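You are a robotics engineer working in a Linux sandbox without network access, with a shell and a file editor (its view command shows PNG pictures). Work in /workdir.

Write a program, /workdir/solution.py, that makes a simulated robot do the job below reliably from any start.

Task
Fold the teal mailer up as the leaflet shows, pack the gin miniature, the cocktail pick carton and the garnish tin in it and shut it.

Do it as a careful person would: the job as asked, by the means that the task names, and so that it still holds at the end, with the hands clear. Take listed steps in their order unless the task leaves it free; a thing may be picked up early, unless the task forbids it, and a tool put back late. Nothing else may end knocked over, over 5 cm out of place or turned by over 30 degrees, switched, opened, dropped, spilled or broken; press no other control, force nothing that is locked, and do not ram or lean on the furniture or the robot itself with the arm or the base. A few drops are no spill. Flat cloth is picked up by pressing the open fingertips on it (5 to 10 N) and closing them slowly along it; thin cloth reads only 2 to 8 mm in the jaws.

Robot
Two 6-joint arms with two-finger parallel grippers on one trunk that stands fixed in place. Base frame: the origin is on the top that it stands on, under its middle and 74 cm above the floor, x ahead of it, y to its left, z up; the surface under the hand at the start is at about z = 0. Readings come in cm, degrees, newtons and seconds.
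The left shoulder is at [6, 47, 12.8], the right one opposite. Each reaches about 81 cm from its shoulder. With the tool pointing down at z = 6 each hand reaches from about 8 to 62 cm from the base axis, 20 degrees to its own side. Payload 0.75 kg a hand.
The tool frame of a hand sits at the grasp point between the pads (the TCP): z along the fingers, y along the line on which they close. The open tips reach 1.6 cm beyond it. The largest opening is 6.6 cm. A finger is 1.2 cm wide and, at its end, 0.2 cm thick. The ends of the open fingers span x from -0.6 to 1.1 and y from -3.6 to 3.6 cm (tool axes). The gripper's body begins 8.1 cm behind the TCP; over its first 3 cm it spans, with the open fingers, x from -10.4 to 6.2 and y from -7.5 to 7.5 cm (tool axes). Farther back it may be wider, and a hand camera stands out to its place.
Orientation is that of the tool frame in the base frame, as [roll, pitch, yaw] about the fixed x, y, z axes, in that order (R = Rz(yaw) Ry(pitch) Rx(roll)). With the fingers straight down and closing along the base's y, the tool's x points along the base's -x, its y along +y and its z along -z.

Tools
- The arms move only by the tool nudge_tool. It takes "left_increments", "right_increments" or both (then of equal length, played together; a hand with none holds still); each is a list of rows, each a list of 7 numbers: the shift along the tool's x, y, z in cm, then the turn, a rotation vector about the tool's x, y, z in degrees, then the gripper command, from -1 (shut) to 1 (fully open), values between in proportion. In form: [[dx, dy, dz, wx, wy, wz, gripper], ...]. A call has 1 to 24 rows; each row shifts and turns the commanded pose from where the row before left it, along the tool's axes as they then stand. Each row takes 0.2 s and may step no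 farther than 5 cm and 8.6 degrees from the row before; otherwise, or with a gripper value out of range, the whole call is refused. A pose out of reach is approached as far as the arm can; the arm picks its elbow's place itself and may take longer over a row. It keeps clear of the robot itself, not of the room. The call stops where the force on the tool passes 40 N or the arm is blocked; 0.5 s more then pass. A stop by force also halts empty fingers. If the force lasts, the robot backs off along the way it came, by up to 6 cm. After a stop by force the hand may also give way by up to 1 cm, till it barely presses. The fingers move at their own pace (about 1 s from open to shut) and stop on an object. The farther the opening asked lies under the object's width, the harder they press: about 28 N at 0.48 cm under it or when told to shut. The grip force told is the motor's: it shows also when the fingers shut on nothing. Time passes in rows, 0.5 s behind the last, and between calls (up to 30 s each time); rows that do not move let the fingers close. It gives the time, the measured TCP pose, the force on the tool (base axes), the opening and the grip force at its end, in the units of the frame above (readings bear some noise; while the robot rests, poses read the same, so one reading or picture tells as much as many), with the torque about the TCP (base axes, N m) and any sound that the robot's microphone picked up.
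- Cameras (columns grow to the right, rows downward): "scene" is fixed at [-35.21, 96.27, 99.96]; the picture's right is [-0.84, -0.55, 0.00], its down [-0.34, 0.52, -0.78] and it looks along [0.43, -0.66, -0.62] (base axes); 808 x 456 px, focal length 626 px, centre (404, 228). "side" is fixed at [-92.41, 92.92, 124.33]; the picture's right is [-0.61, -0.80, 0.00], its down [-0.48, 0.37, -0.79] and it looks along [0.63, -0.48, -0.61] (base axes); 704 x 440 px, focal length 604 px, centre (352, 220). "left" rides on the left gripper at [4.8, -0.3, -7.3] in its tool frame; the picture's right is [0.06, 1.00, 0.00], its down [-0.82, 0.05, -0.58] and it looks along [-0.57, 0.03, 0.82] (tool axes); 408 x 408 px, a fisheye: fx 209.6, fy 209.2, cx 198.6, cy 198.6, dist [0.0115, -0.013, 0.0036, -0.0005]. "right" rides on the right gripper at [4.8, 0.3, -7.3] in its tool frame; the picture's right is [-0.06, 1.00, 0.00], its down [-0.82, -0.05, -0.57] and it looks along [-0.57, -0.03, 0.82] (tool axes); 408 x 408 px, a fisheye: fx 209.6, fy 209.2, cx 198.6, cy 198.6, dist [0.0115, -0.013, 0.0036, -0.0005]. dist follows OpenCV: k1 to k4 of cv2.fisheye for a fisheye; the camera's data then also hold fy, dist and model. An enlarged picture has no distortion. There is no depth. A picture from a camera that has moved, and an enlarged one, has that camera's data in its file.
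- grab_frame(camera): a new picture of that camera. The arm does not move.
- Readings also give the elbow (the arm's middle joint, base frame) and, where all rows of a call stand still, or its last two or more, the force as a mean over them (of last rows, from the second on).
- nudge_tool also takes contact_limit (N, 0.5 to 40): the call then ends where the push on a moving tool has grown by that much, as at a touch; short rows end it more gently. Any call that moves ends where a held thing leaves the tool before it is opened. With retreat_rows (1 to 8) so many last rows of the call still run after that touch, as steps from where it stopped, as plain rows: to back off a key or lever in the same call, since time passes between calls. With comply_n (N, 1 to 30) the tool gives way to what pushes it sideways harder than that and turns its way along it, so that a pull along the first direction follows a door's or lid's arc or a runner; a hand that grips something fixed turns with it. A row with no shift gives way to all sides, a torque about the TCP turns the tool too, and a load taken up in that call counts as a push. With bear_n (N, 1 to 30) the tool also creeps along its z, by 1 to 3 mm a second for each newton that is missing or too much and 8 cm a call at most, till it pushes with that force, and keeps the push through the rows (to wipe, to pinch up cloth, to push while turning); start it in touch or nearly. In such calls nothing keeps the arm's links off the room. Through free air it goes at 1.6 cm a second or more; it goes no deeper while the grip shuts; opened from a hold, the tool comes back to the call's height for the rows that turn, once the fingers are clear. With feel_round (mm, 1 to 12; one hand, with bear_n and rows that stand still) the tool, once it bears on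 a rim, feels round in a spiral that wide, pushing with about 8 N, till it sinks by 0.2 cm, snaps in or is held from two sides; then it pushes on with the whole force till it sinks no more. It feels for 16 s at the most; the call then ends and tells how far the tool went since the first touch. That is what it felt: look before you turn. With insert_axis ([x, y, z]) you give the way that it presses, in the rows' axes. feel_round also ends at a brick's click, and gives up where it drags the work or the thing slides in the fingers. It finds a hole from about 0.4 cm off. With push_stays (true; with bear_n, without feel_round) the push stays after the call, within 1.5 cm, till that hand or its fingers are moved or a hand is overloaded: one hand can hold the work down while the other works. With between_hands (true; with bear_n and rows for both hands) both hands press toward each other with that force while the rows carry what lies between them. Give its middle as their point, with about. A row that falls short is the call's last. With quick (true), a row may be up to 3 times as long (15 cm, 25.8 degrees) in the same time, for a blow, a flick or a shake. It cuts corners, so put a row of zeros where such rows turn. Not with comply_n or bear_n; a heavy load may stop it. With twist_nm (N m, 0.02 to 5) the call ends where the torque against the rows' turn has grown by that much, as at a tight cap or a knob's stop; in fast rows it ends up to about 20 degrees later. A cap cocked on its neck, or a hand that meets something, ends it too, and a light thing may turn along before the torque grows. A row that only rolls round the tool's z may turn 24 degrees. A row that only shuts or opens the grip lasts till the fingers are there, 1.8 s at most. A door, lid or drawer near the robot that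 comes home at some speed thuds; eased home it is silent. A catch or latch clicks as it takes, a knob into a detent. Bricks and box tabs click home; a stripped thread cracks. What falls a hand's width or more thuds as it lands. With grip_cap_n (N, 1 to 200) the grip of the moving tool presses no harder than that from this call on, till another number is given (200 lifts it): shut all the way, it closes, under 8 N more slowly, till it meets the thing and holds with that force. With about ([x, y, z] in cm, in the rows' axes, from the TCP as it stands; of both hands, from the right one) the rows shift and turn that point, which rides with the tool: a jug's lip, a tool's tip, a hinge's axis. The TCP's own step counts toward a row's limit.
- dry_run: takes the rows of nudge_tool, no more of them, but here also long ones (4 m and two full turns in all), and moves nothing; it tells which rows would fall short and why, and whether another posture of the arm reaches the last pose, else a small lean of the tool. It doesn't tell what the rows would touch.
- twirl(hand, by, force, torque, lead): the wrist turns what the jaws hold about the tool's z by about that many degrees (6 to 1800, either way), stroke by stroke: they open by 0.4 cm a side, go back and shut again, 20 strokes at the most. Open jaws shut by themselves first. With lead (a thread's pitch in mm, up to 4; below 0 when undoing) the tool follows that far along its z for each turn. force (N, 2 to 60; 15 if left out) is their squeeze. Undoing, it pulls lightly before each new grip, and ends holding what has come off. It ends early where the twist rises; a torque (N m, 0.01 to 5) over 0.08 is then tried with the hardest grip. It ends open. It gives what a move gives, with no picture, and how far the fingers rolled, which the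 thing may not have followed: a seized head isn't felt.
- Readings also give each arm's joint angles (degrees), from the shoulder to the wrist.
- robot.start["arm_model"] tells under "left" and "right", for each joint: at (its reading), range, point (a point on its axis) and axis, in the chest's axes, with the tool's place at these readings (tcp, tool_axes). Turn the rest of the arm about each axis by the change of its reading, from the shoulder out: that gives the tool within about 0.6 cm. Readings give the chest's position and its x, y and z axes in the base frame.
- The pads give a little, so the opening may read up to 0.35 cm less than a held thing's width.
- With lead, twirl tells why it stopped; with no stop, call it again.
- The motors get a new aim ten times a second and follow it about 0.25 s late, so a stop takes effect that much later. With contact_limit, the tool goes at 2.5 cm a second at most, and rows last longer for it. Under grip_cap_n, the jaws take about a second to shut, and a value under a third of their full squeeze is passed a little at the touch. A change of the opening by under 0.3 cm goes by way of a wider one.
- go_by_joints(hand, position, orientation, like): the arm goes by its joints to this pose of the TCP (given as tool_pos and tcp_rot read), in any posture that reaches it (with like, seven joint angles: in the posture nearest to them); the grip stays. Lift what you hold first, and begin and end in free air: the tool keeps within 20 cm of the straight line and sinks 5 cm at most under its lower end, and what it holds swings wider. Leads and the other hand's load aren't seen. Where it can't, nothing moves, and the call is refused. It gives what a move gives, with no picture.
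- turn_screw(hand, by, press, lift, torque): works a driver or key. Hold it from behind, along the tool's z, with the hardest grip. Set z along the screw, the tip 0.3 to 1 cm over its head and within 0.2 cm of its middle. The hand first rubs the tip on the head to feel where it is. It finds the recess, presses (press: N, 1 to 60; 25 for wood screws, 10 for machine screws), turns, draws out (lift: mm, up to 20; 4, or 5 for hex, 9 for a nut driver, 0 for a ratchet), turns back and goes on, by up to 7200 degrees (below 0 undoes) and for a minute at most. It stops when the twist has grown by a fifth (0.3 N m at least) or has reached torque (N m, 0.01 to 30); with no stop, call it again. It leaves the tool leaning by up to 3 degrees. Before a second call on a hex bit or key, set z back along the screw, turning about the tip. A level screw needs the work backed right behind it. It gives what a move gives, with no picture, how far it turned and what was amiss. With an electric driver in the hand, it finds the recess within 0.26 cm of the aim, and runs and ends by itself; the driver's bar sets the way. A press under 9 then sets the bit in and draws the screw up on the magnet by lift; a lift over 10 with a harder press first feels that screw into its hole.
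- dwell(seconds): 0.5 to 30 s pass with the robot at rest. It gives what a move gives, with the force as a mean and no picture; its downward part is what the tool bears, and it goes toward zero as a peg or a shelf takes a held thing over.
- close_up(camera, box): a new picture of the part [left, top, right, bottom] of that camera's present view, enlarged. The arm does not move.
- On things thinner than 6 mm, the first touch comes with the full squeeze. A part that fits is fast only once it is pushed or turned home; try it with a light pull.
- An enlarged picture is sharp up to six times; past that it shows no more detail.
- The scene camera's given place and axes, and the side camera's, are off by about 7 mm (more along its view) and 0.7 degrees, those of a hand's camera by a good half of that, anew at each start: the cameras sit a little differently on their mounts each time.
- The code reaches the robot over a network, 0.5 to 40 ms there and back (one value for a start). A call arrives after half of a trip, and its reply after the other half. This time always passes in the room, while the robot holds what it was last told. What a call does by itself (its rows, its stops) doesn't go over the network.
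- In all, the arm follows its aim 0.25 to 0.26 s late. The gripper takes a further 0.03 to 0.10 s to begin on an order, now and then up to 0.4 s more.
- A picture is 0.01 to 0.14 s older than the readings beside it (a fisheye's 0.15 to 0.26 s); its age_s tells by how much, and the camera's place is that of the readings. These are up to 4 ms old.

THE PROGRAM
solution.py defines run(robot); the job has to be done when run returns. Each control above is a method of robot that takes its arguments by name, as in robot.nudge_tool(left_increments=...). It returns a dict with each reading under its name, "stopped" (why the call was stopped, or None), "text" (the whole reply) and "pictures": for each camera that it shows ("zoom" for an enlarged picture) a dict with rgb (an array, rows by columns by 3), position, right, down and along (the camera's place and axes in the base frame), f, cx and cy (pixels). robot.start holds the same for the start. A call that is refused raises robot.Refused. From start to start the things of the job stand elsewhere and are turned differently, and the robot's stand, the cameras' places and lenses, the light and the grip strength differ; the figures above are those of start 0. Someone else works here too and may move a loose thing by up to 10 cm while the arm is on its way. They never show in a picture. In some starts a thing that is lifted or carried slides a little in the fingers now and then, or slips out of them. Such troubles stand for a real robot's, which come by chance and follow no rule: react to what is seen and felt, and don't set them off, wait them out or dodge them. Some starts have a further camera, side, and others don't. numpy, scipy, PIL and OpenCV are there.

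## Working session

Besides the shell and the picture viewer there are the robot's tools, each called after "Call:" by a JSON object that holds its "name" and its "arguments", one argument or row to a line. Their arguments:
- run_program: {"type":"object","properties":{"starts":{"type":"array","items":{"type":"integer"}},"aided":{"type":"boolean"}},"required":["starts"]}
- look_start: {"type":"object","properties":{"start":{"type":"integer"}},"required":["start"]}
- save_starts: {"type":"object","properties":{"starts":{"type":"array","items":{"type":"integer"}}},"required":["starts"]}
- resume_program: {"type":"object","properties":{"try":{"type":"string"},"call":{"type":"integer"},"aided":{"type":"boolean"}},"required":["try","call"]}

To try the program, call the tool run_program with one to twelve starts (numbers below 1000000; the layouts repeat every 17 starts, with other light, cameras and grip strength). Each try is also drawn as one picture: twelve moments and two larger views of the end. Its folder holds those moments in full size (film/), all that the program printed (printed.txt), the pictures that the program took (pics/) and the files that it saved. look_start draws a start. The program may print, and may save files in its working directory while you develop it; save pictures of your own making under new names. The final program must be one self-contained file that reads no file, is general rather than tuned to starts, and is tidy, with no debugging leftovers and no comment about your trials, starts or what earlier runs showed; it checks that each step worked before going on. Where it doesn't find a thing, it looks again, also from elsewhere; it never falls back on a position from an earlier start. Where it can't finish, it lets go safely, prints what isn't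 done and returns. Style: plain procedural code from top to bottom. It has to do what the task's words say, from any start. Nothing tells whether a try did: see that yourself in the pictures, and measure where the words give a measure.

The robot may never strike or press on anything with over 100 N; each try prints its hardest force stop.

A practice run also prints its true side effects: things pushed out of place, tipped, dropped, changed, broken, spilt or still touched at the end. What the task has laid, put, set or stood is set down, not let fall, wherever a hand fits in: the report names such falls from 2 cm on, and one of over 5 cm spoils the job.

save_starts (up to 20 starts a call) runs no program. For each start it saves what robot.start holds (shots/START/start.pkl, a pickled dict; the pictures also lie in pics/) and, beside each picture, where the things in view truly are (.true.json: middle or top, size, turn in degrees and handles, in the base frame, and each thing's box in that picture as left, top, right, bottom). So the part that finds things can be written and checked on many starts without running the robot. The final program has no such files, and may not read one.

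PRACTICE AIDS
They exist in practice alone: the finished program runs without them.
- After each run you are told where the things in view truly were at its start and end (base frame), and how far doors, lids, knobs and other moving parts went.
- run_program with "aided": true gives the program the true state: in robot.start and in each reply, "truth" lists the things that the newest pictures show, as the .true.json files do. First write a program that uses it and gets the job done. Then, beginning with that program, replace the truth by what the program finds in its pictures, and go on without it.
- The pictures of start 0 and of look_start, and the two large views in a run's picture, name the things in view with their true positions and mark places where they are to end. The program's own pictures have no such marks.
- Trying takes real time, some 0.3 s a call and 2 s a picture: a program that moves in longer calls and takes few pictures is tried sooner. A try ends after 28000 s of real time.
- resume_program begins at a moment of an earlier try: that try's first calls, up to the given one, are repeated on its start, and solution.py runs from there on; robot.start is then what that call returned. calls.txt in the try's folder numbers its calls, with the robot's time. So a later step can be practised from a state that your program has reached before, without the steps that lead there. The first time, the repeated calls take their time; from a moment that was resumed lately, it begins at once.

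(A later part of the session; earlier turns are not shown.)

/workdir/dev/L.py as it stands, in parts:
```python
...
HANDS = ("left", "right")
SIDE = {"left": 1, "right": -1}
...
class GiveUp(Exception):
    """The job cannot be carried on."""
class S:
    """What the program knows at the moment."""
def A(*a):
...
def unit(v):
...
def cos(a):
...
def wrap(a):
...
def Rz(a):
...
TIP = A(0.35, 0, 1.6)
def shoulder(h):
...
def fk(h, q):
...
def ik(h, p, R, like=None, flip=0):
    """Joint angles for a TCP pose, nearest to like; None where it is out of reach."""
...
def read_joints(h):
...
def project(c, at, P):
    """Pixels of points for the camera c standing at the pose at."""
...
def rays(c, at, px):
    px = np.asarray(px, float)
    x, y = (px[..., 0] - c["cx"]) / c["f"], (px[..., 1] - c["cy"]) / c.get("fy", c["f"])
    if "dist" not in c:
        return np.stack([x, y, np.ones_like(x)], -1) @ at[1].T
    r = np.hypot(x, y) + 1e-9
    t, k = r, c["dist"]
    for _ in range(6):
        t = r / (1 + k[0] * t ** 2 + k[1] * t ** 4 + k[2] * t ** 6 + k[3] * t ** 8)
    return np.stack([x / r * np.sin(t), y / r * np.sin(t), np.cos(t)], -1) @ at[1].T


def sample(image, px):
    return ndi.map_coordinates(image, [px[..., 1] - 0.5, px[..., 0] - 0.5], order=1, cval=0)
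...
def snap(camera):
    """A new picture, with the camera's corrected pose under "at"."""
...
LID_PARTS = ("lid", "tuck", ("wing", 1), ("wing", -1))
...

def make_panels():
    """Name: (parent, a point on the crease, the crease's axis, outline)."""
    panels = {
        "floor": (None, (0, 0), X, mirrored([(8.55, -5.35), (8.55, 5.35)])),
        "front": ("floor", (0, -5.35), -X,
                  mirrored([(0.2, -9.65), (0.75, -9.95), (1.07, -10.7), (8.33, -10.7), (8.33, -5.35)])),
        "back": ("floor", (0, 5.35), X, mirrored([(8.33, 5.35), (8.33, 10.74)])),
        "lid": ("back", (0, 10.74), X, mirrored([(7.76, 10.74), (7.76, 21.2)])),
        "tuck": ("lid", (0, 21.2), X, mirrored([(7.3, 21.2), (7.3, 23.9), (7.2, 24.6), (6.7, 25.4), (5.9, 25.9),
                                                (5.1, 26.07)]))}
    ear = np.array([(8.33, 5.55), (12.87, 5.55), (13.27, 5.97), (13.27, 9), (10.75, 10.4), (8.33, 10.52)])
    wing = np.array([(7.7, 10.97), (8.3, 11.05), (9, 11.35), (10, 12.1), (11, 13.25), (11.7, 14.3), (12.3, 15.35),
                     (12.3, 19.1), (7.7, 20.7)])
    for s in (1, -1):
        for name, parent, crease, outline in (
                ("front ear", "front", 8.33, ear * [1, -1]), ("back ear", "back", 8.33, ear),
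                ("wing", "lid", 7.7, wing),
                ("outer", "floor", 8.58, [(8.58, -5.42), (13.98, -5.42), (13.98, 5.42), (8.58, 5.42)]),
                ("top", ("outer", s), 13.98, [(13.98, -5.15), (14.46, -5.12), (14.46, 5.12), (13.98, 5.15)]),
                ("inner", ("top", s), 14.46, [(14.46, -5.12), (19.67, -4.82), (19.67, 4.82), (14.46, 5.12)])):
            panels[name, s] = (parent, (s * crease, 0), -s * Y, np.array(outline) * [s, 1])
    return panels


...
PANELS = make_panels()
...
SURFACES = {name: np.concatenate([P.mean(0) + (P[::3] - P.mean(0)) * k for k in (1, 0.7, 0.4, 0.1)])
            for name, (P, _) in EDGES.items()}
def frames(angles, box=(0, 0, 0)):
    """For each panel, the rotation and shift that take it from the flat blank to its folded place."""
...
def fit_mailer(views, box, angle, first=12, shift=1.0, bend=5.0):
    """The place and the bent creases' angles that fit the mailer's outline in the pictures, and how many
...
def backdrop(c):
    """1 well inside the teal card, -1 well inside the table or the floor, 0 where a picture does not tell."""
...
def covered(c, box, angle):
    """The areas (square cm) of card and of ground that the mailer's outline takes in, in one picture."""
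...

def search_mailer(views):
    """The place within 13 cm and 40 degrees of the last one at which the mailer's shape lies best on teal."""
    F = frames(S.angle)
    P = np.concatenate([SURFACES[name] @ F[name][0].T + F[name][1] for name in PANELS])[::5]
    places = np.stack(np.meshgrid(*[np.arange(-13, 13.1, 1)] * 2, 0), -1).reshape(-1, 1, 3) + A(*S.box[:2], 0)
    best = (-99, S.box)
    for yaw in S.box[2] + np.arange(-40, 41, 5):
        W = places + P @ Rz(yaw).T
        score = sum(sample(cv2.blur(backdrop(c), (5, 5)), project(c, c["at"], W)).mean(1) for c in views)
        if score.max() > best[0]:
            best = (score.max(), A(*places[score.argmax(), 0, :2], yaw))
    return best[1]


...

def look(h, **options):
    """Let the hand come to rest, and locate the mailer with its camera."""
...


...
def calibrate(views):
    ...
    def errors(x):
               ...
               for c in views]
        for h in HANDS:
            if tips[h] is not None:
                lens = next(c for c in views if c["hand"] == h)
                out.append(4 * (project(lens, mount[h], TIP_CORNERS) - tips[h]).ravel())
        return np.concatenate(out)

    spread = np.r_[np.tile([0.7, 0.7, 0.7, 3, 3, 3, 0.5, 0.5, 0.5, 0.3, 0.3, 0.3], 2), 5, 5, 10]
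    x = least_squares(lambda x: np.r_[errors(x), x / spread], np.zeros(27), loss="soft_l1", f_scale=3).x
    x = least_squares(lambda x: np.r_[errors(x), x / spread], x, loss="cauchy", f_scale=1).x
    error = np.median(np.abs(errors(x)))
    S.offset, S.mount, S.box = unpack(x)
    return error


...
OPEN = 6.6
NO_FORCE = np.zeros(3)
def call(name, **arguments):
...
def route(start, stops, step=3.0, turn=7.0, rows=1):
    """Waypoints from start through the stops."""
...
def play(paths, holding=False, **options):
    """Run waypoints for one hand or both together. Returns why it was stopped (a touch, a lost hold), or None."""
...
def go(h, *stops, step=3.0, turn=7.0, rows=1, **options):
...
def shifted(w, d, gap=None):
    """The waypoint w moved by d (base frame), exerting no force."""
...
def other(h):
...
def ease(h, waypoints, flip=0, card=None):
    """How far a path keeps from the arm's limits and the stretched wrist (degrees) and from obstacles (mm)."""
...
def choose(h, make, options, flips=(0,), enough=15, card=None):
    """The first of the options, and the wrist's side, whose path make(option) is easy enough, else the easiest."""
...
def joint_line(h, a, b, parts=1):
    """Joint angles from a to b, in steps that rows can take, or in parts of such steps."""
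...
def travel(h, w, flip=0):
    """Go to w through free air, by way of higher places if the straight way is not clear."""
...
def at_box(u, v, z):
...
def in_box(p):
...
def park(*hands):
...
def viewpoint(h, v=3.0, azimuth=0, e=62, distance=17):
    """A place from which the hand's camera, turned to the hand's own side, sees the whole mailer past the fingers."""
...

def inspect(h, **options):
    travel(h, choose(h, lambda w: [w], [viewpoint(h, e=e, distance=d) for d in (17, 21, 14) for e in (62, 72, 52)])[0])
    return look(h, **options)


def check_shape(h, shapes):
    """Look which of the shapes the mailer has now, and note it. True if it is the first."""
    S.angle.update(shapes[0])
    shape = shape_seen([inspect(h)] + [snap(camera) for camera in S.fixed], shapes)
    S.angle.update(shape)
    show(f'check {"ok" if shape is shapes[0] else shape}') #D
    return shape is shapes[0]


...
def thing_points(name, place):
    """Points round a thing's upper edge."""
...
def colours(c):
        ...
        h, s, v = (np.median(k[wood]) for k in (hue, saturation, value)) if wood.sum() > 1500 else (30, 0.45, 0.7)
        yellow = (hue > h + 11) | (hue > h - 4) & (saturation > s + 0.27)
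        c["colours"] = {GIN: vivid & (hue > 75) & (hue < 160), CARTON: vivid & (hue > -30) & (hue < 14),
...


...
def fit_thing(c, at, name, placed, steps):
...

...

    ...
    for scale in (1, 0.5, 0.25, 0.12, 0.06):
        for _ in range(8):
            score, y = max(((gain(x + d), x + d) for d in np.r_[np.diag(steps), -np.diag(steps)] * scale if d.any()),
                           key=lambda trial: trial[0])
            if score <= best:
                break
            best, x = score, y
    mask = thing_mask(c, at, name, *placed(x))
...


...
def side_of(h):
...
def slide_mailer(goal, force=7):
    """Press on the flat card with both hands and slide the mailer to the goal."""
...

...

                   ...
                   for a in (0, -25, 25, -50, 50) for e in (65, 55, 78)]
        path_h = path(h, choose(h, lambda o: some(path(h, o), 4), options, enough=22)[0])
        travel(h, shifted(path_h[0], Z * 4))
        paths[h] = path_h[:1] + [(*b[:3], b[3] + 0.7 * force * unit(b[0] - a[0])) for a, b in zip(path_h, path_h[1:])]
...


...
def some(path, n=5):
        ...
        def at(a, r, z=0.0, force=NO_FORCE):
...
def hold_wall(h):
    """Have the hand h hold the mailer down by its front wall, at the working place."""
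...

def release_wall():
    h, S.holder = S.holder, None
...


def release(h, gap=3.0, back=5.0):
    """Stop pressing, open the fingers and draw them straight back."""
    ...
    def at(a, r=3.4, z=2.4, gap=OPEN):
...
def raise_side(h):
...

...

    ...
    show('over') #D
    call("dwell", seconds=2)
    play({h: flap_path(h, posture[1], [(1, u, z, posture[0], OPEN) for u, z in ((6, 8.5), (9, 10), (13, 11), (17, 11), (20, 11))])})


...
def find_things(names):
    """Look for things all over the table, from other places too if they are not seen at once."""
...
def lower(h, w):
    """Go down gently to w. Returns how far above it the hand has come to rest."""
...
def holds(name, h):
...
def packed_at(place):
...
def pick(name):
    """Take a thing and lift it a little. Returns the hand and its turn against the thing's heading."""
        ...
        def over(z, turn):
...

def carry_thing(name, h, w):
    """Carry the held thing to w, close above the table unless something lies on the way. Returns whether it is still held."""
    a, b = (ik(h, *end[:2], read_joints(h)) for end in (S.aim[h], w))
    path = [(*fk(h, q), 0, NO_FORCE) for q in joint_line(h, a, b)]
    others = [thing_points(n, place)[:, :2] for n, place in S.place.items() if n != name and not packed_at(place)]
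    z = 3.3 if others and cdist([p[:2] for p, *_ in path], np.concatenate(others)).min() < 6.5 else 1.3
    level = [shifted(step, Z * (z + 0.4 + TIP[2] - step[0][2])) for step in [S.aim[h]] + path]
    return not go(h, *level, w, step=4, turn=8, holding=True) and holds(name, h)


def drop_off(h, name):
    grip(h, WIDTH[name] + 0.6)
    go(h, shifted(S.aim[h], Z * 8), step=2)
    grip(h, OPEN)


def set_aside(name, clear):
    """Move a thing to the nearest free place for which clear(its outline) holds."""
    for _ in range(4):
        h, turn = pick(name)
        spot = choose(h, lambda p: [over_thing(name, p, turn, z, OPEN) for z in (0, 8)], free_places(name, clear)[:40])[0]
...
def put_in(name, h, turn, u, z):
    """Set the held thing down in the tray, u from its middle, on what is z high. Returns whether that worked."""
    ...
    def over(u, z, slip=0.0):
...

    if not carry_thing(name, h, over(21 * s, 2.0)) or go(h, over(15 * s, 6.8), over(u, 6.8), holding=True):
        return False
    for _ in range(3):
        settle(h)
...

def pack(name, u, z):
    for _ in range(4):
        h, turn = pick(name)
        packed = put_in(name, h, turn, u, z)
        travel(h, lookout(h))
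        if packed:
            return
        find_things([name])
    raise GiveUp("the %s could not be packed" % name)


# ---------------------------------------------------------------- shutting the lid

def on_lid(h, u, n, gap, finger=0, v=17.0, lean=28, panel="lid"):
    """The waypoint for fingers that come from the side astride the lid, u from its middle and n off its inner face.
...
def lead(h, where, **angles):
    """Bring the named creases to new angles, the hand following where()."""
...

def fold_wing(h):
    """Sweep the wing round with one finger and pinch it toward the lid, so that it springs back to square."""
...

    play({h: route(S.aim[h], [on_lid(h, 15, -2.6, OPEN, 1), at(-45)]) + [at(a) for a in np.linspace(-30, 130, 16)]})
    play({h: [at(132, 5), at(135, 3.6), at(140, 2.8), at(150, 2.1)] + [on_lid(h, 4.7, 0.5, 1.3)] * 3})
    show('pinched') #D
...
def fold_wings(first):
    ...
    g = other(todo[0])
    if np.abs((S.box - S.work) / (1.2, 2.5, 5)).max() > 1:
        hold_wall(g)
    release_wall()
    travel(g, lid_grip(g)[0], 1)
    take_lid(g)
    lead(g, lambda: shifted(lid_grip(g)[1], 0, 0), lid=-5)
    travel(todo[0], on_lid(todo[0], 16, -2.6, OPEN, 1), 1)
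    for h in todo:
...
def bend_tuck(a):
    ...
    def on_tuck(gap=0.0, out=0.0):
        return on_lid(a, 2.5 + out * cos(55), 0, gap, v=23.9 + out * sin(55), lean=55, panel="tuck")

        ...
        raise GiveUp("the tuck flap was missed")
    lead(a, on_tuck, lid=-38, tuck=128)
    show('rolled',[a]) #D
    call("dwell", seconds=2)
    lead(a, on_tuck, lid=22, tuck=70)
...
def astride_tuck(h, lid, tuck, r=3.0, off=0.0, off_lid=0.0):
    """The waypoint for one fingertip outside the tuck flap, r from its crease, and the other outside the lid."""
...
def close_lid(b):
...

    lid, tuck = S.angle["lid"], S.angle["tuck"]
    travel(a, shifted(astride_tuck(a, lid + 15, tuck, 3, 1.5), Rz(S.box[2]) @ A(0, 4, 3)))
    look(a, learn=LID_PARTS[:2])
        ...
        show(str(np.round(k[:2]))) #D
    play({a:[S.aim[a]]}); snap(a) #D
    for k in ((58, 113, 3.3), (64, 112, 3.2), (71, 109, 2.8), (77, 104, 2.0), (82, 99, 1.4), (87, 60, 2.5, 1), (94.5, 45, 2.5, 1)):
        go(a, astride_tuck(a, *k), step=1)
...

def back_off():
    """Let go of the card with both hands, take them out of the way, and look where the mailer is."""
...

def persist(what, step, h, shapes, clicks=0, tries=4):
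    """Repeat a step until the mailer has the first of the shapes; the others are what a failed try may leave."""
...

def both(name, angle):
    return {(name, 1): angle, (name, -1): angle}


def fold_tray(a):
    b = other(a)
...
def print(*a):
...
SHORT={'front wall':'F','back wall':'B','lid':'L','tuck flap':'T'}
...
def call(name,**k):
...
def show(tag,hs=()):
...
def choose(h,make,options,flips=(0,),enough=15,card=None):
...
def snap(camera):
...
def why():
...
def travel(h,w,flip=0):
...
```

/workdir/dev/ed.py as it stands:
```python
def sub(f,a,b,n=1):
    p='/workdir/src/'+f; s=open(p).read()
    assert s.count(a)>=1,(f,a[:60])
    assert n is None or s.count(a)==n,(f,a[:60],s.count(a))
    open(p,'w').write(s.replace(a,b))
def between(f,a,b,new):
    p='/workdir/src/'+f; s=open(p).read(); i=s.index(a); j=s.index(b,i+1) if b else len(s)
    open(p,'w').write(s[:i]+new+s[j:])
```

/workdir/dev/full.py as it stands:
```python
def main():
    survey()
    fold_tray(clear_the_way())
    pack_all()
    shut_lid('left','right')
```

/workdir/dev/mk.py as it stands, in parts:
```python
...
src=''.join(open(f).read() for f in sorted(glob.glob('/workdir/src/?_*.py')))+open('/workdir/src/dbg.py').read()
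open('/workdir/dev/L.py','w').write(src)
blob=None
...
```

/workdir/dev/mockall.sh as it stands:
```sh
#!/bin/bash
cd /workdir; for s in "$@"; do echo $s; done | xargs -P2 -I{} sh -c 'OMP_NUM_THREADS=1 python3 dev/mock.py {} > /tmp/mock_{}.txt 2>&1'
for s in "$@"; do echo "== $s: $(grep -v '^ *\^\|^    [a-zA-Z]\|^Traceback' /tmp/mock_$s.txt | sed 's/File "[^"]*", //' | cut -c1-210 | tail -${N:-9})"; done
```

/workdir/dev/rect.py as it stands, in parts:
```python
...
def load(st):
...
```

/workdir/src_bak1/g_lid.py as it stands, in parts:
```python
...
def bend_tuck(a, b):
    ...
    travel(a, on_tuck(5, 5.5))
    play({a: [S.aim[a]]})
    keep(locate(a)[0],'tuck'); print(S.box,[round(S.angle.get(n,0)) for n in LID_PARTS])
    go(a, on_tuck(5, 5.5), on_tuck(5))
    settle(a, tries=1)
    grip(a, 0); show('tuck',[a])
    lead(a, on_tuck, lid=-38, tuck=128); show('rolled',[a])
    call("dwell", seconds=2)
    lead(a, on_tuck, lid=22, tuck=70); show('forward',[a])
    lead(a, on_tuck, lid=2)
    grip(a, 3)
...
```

```bash
cd /workdir; grep -n -A60 "STEP the tuck" runs/064_start3/log.txt | cut -c1-200 | head -70; echo; grep -A40 "STEP the tuck" runs/064_start2/log.txt | cut -c1-200
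```

```text
88:STEP the tuck flap left 423
89-  search 139 120 22 259 148 [ 11.29  11.15 128.81] 22
90-  gap 0.11
91-  search 185 73 10 287 283 [24.87  0.08 89.68] 209
92-  gap 0.08
93-rolled #446 t=714 |l [ 2.36  9.87 13.1 ] e[-0.14 -0.16 -0.32] F[-4 -2  2] g0.1 B=85 L=-40 T=130 lw=92 rw=84 M[25.0, 0.7, 0.1]y89t0
94-forward #448 t=720 |l [ 2.24  0.06 15.58] e[-0.27  0.27  0.06] F[2 7 4] g0.1 B=85 L=18 T=76 lw=92 rw=83 M[25.0, 0.7, 0.1]y88t0
95-  search 235 210 16 230 229 [25.18  0.2  88.3 ] 237
96-  shapes [  -7 -117 -284 -372]
97-check ok #462 t=736 B=85 L=-1 T=73 lw=92 rw=83 M[25.2, 0.7, 0.1]y89t0
98-STEP the lid right 462
99-leaning #469 t=752 |l [-0.46 -0.13 13.03] e[-0.13 -0.04  0.16] F[-8 -2  0] g5.7 B=85 L=35 T=73 lw=92 rw=83 M[25.9, 0.7, 0.1]y88t0
100-stop #474 t=765 |r [0.09 6.23 3.53] e[ 0.04 -0.02 -0.16] F[-8  2  3] g0.0 B=85 L=34 T=75 lw=92 rw=83 M[26.0, 0.7, 0.1]y88t0
101-[42. 69.] #475 t=766 B=86 L=35 T=90 lw=92 rw=83 M[27.0, 0.7, 0.1]y86t0
102-[44 85] #476 t=768 B=86 L=34 T=103 lw=92 rw=83 M[27.3, 0.7, 0.1]y86t0
103-[ 46 100] #477 t=769 B=86 L=34 T=122 lw=92 rw=84 M[27.9, 0.6, 0.1]y85t0
104-[ 50 114] #478 t=771 B=86 L=34 T=126 lw=92 rw=84 M[28.1, 0.6, 0.1]y85t0
105-[ 58 113] #481 t=773 B=86 L=20 T=114 lw=92 rw=84 M[31.1, 0.4, 0.1]y85t0
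106-[ 64 112] #482 t=774 B=86 L=26 T=94 lw=92 rw=84 M[31.1, 0.4, 0.1]y85t0
107-[ 71 109] #483 t=775 B=86 L=28 T=95 lw=92 rw=84 M[31.2, 0.4, 0.1]y86t0
108-[ 77 104] #484 t=776 B=88 L=20 T=95 lw=92 rw=84 M[31.5, 0.4, 0.1]y88t0
109-[82 99] #485 t=778 B=91 L=12 T=96 lw=92 rw=84 M[31.7, 0.4, 0.1]y89t0
110-[87 60] #486 t=779 B=91 L=17 T=92 lw=92 rw=84 M[32.0, 0.6, 0.1]y92t0
111-[94. 45.] #487 t=780 B=91 L=20 T=100 lw=92 rw=84 M[32.2, 0.7, 0.1]y93t0
112-  STOP 488 row 3 (left hand): the force on the tool passed its limit at 40 N (the rea
113-  FAILED 488 a hand met something in its way ['close_lid:1811', 'bear_down:1056', 'go:622', 'play:608'] B=91 L=19 T=91 lw=92 rw=84 M[32.2, 0.7, 0.1]y93t0
114-  search 757 158 12 193 193 [32.81  0.68 89.97] 755
115-  shapes [-34 -74 -62  36 105]
116-check {'lid': 10, 'tuck': 72} #505 t=809 B=91 L=6 T=76 lw=92 rw=84 M[32.8, 1.2, 0.1]y91t0
117-  search 770 167 12 204 204 [32.83  0.73 89.94] 770
118-STEP the lid right 513
119-leaning #519 t=827 |l [ 0.33 -0.06 12.88] e[ 0.03 -0.02 -0.03] F[-7 -3  0] g5.7 B=91 L=29 T=76 lw=92 rw=83 M[33.2, 1.2, 0.1]y89t0
120-stop #524 t=840 |r [-0.32  6.47  3.47] e[-0.02 -0.01 -0.22] F[-7  4  2] g0.0 B=91 L=27 T=79 lw=92 rw=83 M[33.6, 1.2, 0.1]y87t0
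121-[42. 68.] #525 t=842 B=91 L=30 T=89 lw=92 rw=83 M[34.4, 1.4, 0.2]y83t1
122-[44 85] #526 t=843 B=91 L=30 T=105 lw=92 rw=84 M[34.5, 1.4, 0.2]y82t3
123-[ 46 100] #527 t=844 B=91 L=29 T=117 lw=92 rw=84 M[35.2, 1.4, 0.1]y83t0
124-[ 50 114] #528 t=846 B=91 L=30 T=132 lw=92 rw=84 M[35.8, 1.3, 0.1]y82t0
125-[ 58 113] #531 t=848 B=91 L=30 T=131 lw=92 rw=84 M[36.1, 1.2, 0.1]y83t2
126-  STOP 532 row 1 (left hand): the held thing left the tool; the commanded pose is now
127-[ 64 112] #532 t=848 B=91 L=30 T=133 lw=92 rw=84 M[36.8, 1.1, 0.1]y84t4
128-[ 71 109] #533 t=850 B=91 L=22 T=104 lw=92 rw=84 M[39.0, 0.9, 0.1]y85t0
129-[ 77 104] #534 t=851 B=91 L=14 T=96 lw=92 rw=84 M[39.4, 0.9, 0.0]y86t2
130-[82 99] #535 t=852 B=91 L=8 T=96 lw=92 rw=84 M[39.9, 0.9, 0.0]y88t3
131-[87 60] #536 t=854 B=91 L=17 T=90 lw=92 rw=84 M[40.3, 1.2, 0.1]y90t0
132-[94. 45.] #537 t=855 B=91 L=24 T=97 lw=92 rw=84 M[40.5, 1.3, 0.4]y93t4
133-pressed #538 t=857 |l [-0.24 -4.81  8.34] e[-0.17 -0.22  3.22] F[ 6  3 34] g6.0 B=91 L=27 T=98 lw=92 rw=84 M[40.5, 1.3, 0.6]y93t6
134-  STOP 541 row 4 (left hand): the held thing left the tool; the commanded pose is now
135-   543 heard: thud, thud, thud, thud
136-  search 0 0 215 -1282 -535 [46.31 13.55 95.85] 0
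137-  shapes [ -42 -110 -142 -207 -246]
138-check ok #552 t=883  M[28.0, 9.3, -73.9]y142t0
139-END #554 t=891  M[28.0, 9.3, -73.9]y142t0

STEP the tuck flap left 465
  search 154 83 20 169 169 [25.03  0.6  89.16] 149
  gap 0.13
  search 213 90 11 207 207 [26.43 -0.43 90.66] 213
  gap 0.08
rolled #491 t=757 |l [ 2.35  9.34 14.63] e[-0.12 -0.68  1.19] F[-2 -7 15] g0.1 B=83 L=-20 T=112 lw=90 rw=95 M[24.9, 0.4, 0.1]y94t0
forward #493 t=763 |l [ 2.62  0.18 14.94] e[ 0.09  0.38 -0.57] F[13  9  1] g0.1 B=84 L=30 T=64 lw=90 rw=95 M[24.8, 0.3, 0.3]y94t1
  search 174 205 15 209 208 [26.02 -0.14 90.24] 177
  shapes [ -12 -128 -308 -383]
check ok #507 t=778 B=84 L=6 T=63 lw=90 rw=95 M[25.4, 0.6, 0.1]y91t0
STEP the lid right 507
leaning #514 t=794 |l [-0.31 -0.24 12.79] e[ 0.   -0.08 -0.21] F[ 1  0 -5] g5.8 B=84 L=39 T=64 lw=90 rw=95 M[26.3, 0.6, 0.1]y90t0
stop #519 t=806 |r [-0.11  6.8   3.57] e[ 0.09  0.2  -0.12] F[-7  3  2] g0.0 B=84 L=35 T=68 lw=90 rw=95 M[26.7, 0.7, 0.1]y88t0
[42. 64.] #520 t=808 B=84 L=44 T=67 lw=90 rw=95 M[26.8, 0.7, 0.1]y88t0
[44 85] #521 t=809 B=84 L=46 T=80 lw=90 rw=95 M[26.8, 0.7, 0.1]y88t0
[ 46 100] #522 t=810 B=84 L=47 T=94 lw=90 rw=95 M[26.8, 0.7, 0.1]y88t0
[ 50 114] #523 t=811 B=84 L=51 T=107 lw=90 rw=95 M[26.8, 0.7, 0.1]y88t0
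[ 58 113] #526 t=813 B=84 L=59 T=109 lw=90 rw=95 M[26.8, 0.7, 0.1]y88t0
[ 64 112] #527 t=813 B=84 L=64 T=108 lw=90 rw=95 M[26.8, 0.7, 0.1]y88t0
[ 71 109] #528 t=815 B=84 L=72 T=116 lw=90 rw=95 M[27.0, 0.7, 0.1]y88t0
[ 77 104] #529 t=816 B=84 L=77 T=96 lw=90 rw=95 M[26.8, 0.7, 0.1]y88t0
[82 99] #530 t=817 B=84 L=82 T=94 lw=90 rw=95 M[26.8, 0.7, 0.1]y88t0
[87 60] #531 t=818 B=84 L=85 T=92 lw=90 rw=95 M[27.4, 0.6, 0.1]y89t0
[94. 45.] #532 t=820 B=84 L=97 T=82 lw=90 rw=95 M[27.6, 0.7, 0.1]y89t0
pressed #536 t=824 |l [ 0.33 -4.51  4.53] e[ 0.31  0.04 -0.56] F[-5 -7 11] g5.8 B=84 L=98 T=80 lw=90 rw=95 M[27.5, 0.7, 0.1]y89t0
  shapes [ -49 -114 -153 -149 -135]
check ok #547 t=849 B=84 L=99 T=80 lw=90 rw=95 M[27.5, 0.7, 0.1]y89t0
END #549 t=856 B=84 L=99 T=80 lw=90 rw=95 M[27.5, 0.7, 0.1]y89t0
```

```bash
cd /workdir; cat > /tmp/e1.py <<'EOF'
import sys; sys.path.insert(0,'/workdir/dev')
from ed import *
# ---- locate
between('b_cam.py','def search_mailer(','def look(h','''def search_mailer(views, within):
    """The place, within so many cm and three times as many degrees of the last one, where the mailer's shape lies best on teal."""
    F = frames(S.angle)
    P = np.concatenate([SURFACES[name] @ F[name][0].T + F[name][1] for name in PANELS])[::5]
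    places = np.stack(np.meshgrid(*[np.linspace(-within, within, 27)] * 2, 0), -1).reshape(-1, 1, 3) + A(*S.box[:2], 0)
    best = (-99, S.box)
    for yaw in S.box[2] + np.linspace(-3 * within, 3 * within, 17):
        W = places + P @ Rz(yaw).T
        score = sum(sample(cv2.blur(backdrop(c), (5, 5)), project(c, c["at"], W)).mean(1) for c in views)
        if score.max() > best[0]:
            best = (score.max(), A(*places[score.argmax(), 0, :2], yaw))
    return best[1]


def locate(*cameras, learn=(), **options):
    """Look at the mailer and bring its place, and the angles of the creases in learn, up to date."""
    views = [snap(camera) for camera in cameras]
    box, angle, agree = fit_mailer(views, S.box, S.angle, **options)
    if agree < 25:
        box, angle = S.box, S.angle
    card, ground = sum(covered(c, box, angle) for c in views)
    if agree < 25 or ground > 0.06 * card:
        more = views + [snap(camera) for camera in S.fixed if camera not in cameras]
        for within in (13, 28):
            rough = search_mailer(more, within)
            found = fit_mailer(views, rough, S.angle, first=18, shift=2)
            if found[2] < 25:
                found = fit_mailer(more, rough, S.angle, first=8, shift=2)
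            before, after = (sum(covered(c, *fit[:2]) for c in more) @ (1, -2) for fit in ((box, angle), found))
            if after > before + 0.08 * abs(after):
                print('  search', agree, round(card), round(ground), round(before), round(after), found[0], found[2]) #D
                box, angle = found[:2]
            if max(before, after) > 0:
                break
        else:
            raise GiveUp("the mailer is not to be seen")
    S.box = box
    S.angle.update({name: angle[name] for name in learn if name in angle})
    return views


''')
between('d_survey.py','def inspect(','def check_shape','''def inspect(h, **options):
    """Look at the mailer from its side; once more from a new place if it is not where it was expected."""
    for _ in range(2):
        expected = S.box
        travel(h, choose(h, lambda w: [w], [viewpoint(h, e=e, distance=d) for d in (17, 21, 14) for e in (62, 72, 52)])[0])
        c = look(h, **options)
        if np.linalg.norm((S.box - expected)[:2]) < 6:
            break
    return c


''')
# ---- tin colour
sub('d_things.py','(hue > h + 11)','(hue > h + 7)')
# ---- wings and tuck
sub('g_lid.py','''call("dwell", seconds=2)
    play({h: [at(a, gap)''','''call("dwell", seconds=4)
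    play({h: [at(a, gap)''')
sub('g_lid.py','''    play({h: route(S.aim[h], [on_lid(h, 15, -2.6, OPEN, 1), at(-45)]) + [at(a) for a in np.linspace(-30, 130, 16)]})
''','''    start = -30 if S.angle["wing", side_of(h)] < 30 else 60
    play({h: route(S.aim[h], [before_wing(h), at(start - 15)]) + [at(a) for a in range(start, 131, 10)]})
''')
sub('g_lid.py','def fold_wing(h):','''def before_wing(h):
    return on_lid(h, 15.5, -2.6 if S.angle["wing", side_of(h)] < 30 else 2.3, OPEN, 1)


def fold_wing(h):''')
sub('g_lid.py','travel(todo[0], on_lid(todo[0], 16, -2.6, OPEN, 1), 1)','travel(todo[0], before_wing(todo[0]), 1)')
sub('g_lid.py','''    if np.abs((S.box - S.work) / (1.2, 2.5, 5)).max() > 1:
        hold_wall(g)
    release_wall()
''','''    fetch_back(g)
''')
sub('e_fold.py','def release_wall():','''def fetch_back(h):
    """Leave the mailer standing free at the working place."""
    release_wall()
    if np.abs((S.box - S.work) / (1.5, 2.5, 5)).max() > 1:
        hold_wall(h)
        release_wall()
        park(h)


def release_wall():''')
sub('g_lid.py','on_lid(a, 2.5 + out * cos(55)','on_lid(a, 1.9 + out * cos(55)')
sub('g_lid.py','''lead(a, on_tuck, lid=-38, tuck=128)
    show('rolled',[a]) #D
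    call("dwell", seconds=2)''','''lead(a, on_tuck, lid=-31, tuck=117)
    show('rolled',[a]) #D
    call("dwell", seconds=5)''')
sub('g_lid.py','''    lid, tuck = S.angle["lid"], S.angle["tuck"]
    travel(a, shifted(astride''','''    for h in HANDS:
        if S.angle["wing", side_of(h)] < 85:
            hold_wall(other(h))
            inspect(h, learn=LID_PARTS[:2])
            travel(h, before_wing(h), 1)
            fold_wing(h)
            show('wing',[h]) #D
            go(h, shifted(S.aim[h], A(0, 6 * SIDE[h], 6)))
            park(h)
    fetch_back(b)
    park(b)
    lid, tuck = S.angle["lid"], S.angle["tuck"]
    travel(a, shifted(astride''')
sub('g_lid.py','''    play({a:[S.aim[a]]}); snap(a) #D
''','''    play({a: [S.aim[a]]})
    box, angle, _ = fit_mailer([snap(a)], S.box, {**S.angle, "lid": 45, "tuck": 110})
    print('  half', box - S.box, angle['lid'], angle['tuck']) #D
    if angle["lid"] < 39 or in_box(A(*box[:2], 0))[1] < -1.4:
        go(a, astride_tuck(a, 42, tuck, 3.5, 0.5), astride_tuck(a, 30, tuck, 3, 1.5), step=1)
        S.box = box
        S.angle.update({**both("wing", 80), "lid": 15})
        raise GiveUp("a wing of the lid catches on the side wall")
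''')
sub('h_run.py','''def both(name, angle):
    return {(name, 1): angle, (name, -1): angle}


''','')
sub('b_cam.py','def make_panels():','''def both(name, angle):
    return {(name, 1): angle, (name, -1): angle}


def make_panels():''')
# ---- carrying
between('f_pack.py','def carry_thing(','def drop_off','''def carry_thing(name, h, w):
    """Carry the held thing to w, close above the table unless something lies on the way. Returns whether it is still held."""
    direct = [fk(h, q) for q in joint_line(h, *(ik(h, *end[:2], read_joints(h)) for end in (S.aim[h], w)), 2)]
    others = [thing_points(n, place)[:, :2] for n, place in S.place.items() if n != name and not packed_at(place)]

    def path(nearer):
        """The way that passes so many cm nearer to the arm's base, and so farther from the mailer."""
        steps = [S.aim[h]]
        for k, (p, R) in zip(np.linspace(0, 1, len(direct)), direct):
            out = (p - shoulder(h)) * [1, 1, 0]
            steps.append((p - unit(out) * np.clip(np.linalg.norm(out) - 20, 0, nearer * min(1, 4 * k, 4 - 4 * k)), R, 0, NO_FORCE))
        z = 3.3 if others and cdist([p[:2] for p, *_ in steps], np.concatenate(others)).min() < 6.5 else 1.3
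        return [shifted(step, Z * (z + 0.4 + TIP[2] - step[0][2])) for step in steps]

    nearer = max((0, 3, 6, 9, 12), key=lambda nearer: min(20, ease(h, path(nearer)[1:])))
    print('  carry', nearer, round(ease(h, path(nearer)[1:]))) #D
    return not go(h, *path(nearer), w, step=4, turn=8, holding=True) and holds(name, h)


''')
sub('f_pack.py','''    if not carry_thing(name, h, over(21 * s, 2.0)) or go(h, over(15 * s, 6.8), over(u, 6.8), holding=True):
        return False
''','''    if not carry_thing(name, h, over(21 * s, 2.0)):
        return False
    expected = S.box
    locate(other(h))
    if np.abs((S.box - expected) / (2.5, 2.5, 8)).max() > 1 or go(h, over(15 * s, 6.8), over(u, 6.8), holding=True):
        return False
''')
between('f_pack.py','def pack(name',None,'''def pack(name, u, z):
    for _ in range(5):
        try:
            fetch_back("left" if S.box[1] > 0 else "right")
            h, turn = pick(name)
            if put_in(name, h, turn, u, z):
                return park(h)
        except GiveUp:
            why() #D
        back_off()
        find_things([name])
    raise GiveUp("the %s could not be packed" % name)
''')
between('h_run.py','def back_off():','def persist','')
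sub('f_pack.py','def set_aside(','''def let_everything_go():
    """Set down what a hand still carries, open the fingers and draw them back."""
    S.holder = None
    for h in HANDS:
        try:
            if S.aim[h][2] < 0.1 and S.r[h + "_finger_gap"] > 3:
                lower(h, shifted(S.aim[h], Z * (0.3 + TIP[2] - S.aim[h][0][2])))
                release(h, min(OPEN, S.r[h + "_finger_gap"] + 0.8), 8)
            elif S.aim[h][0][2] < 25:
                release(h, max(3.0, S.aim[h][2]), 6)
        except GiveUp:
            pass


def back_off():
    """Let go with both hands, take them out of the way, and look where the mailer is."""
    let_everything_go()
    park(*HANDS)
    locate(*HANDS, first=18, shift=2)


def set_aside(''')
# ---- sliding
sub('e_fold.py','''        path_h = path(h, choose(h, lambda o: some(path(h, o), 4), options, enough=22)[0])
''','''        options = [o for o in options if all(np.linalg.norm((p + R @ TIP - shoulder(h))[:2]) > 20.5 for p, R, *_ in some(path(h, o), 3))]
        path_h = path(h, choose(h, lambda o: some(path(h, o), 4), options, enough=22)[0])
''')
sub('e_fold.py','''    for _ in range(6):
        off = A(*(goal - S.box)[:2], wrap(goal[2] - S.box[2]))
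        if np.abs(off / (0.6, 2.5, 2.5)).max() < 1:
            return
        slide_mailer(S.box + 1.08 * off)
''','''    for _ in range(8):
        off = A(*(goal - S.box)[:2], wrap(goal[2] - S.box[2]))
        if np.abs(off / (0.6, 2.5, 2.5)).max() < 1:
            return
        slide_mailer(S.box + off * min(1.08, 13 / np.linalg.norm(off[:2]), 38 / (abs(off[2]) + 1e-6)))
''')
EOF
python3 /tmp/e1.py && python3 dev/mk.py dev/full.py && cat > /tmp/t1.py <<'EOF'
import sys; sys.path.insert(0,'/workdir/dev')
from L import *
from builtins import print
import glob
for d in sorted(glob.glob('/workdir/runs/064_*')):
    D=pickle.load(open(d+'/data.pkl','rb')); S.tray=True
    for tag,c,T,P,box,ang in D:
        if tag.split()[2].startswith('close_lid'):
            last=(tag,c,T,box,ang)
            T2={SHORT[n]:round(t['now']) for n,t in T.items() if n in SHORT and SHORT[n] in 'L T'.split()}
            if T2.get('T',0)>90:
                b,a,n=fit_mailer([c],box,{**ang,'lid':45,'tuck':110}); S.box=box
                print(d[-8:],tag,T2,round(a['lid']),round(a['tuck']),in_box(A(*b[:2],0)),n)
EOF
python3 /tmp/t1.py
```

```text
_start10 505 left close_lid<persist<shut_lid {'T': 110, 'L': 48} 50 110 [0.23 0.08 0.  ] 121
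4_start2 525 left close_lid<persist<shut_lid {'T': 109, 'L': 51} 49 114 [ 0.57 -0.08  0.  ] 81
4_start3 480 left close_lid<persist<shut_lid {'T': 122, 'L': 27} 44 110 [-0.16  0.12  0.  ] 8
4_start3 530 left close_lid<persist<shut_lid {'T': 133, 'L': 28} 39 121 [-0.39 -0.58  0.  ] 25
4_start4 520 left close_lid<persist<shut_lid {'T': 105, 'L': 54} 51 107 [0.22 0.28 0.  ] 93
4_start7 510 left close_lid<persist<shut_lid {'T': 114, 'L': 46} 50 111 [-0.45  0.3   0.  ] 115
4_start8 548 left close_lid<persist<shut_lid {'T': 113, 'L': 51} 48 114 [ 0.78 -0.06  0.  ] 86
```

```bash
cd /workdir; cat > /tmp/t1.py <<'EOF'
import sys; sys.path.insert(0,'/workdir/dev')
from L import *
from builtins import print
import glob
for d in sorted(glob.glob('/workdir/runs/064_*')):
    D=pickle.load(open(d+'/data.pkl','rb')); S.tray=True
    for tag,c,T,P,box,ang in D:
        if tag.split()[2].startswith('close_lid'):
            T2={SHORT[n]:round(t['now']) for n,t in T.items() if n in SHORT and SHORT[n] in 'L T'.split()}
            if T2.get('T',0)>90:
                S.box=box; out=[]
                for v,lid,tuck in ((0,50,110),(-2.2,30,125)):
                    b,a,n=fit_mailer([c],A(*at_box(0,v,0)[:2],box[2]),{**ang,'lid':lid,'tuck':tuck},first=18,shift=1.5)
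                    out.append((round(a['lid']),round(a['tuck']),in_box(A(*b[:2],0))[:2],n,covered(c,b,a).round()))
                print(d[-8:],T2,*out)
EOF
python3 /tmp/t1.py
```

```text
_start10 {'T': 110, 'L': 48} (50, 110, array([0.24, 0.08]), 120, array([119.,   2.])) (32, 124, array([-0.23, -1.91]), 22, array([119.,  50.]))
4_start2 {'T': 109, 'L': 51} (48, 114, array([ 0.96, -0.07]), 81, array([92.,  4.])) (31, 125, array([-0.08, -2.14]), 17, array([95., 54.]))
4_start3 {'T': 122, 'L': 27} (48, 113, array([-0.66,  0.43]), 14, array([34.,  2.])) (29, 134, array([ 0.17, -2.87]), 82, array([60., 46.]))
4_start3 {'T': 133, 'L': 28} (40, 115, array([-0.66,  0.12]), 20, array([17., 65.])) (36, 128, array([-0.02, -1.57]), 61, array([17., 23.]))
4_start4 {'T': 105, 'L': 54} (51, 107, array([0.21, 0.29]), 93, array([118.,   0.])) (33, 123, array([-0.15, -1.75]), 19, array([117.,  73.]))
4_start7 {'T': 114, 'L': 46} (50, 110, array([-0.36,  0.31]), 116, array([114.,   0.])) (30, 125, array([-0.11, -1.99]), 20, array([109.,  66.]))
4_start8 {'T': 113, 'L': 51} (49, 114, array([ 0.3, -0.2]), 106, array([97.,  5.])) (32, 125, array([ 0.05, -2.03]), 18, array([96., 58.]))
```

```bash
cd /workdir; cat > /tmp/e2.py <<'EOF'
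import sys; sys.path.insert(0,'/workdir/dev')
from ed import *
between('g_lid.py','    box, angle, _ = fit_mailer([snap(a)]','        raise GiveUp("a wing of the lid','''    c = snap(a)
    free, jammed = (fit_mailer([c], A(*at_box(0, v, 0)[:2], S.box[2]), {**S.angle, **shape}, first=18, shift=1.5)
                    for v, shape in ((0, {"lid": 50, "tuck": 110}), (-2.2, {"lid": 30, "tuck": 125})))
    print('  half', free[2], jammed[2]) #D
    if jammed[2] > max(30, 1.5 * free[2]):
        go(a, astride_tuck(a, 42, tuck, 3.5, 0.5), astride_tuck(a, 30, tuck, 3, 1.5), step=1)
        S.box = jammed[0]
        S.angle.update({**both("wing", 80), "lid": 15})
''')
EOF
python3 /tmp/e2.py && python3 dev/mk.py dev/full.py && time N=4 dev/mockall.sh 3 9 15 5 11 13
```

```text
== 3: mock ok t= 766 calls 508
== 9: mock ok t= 807 calls 544
== 15: mock ok t= 827 calls 545
== 5: mock ok t= 784 calls 525
== 11: mock ok t= 782 calls 524
== 13: mock ok t= 765 calls 507
real	0m48.352s
user	1m35.361s
sys	0m0.297s
```

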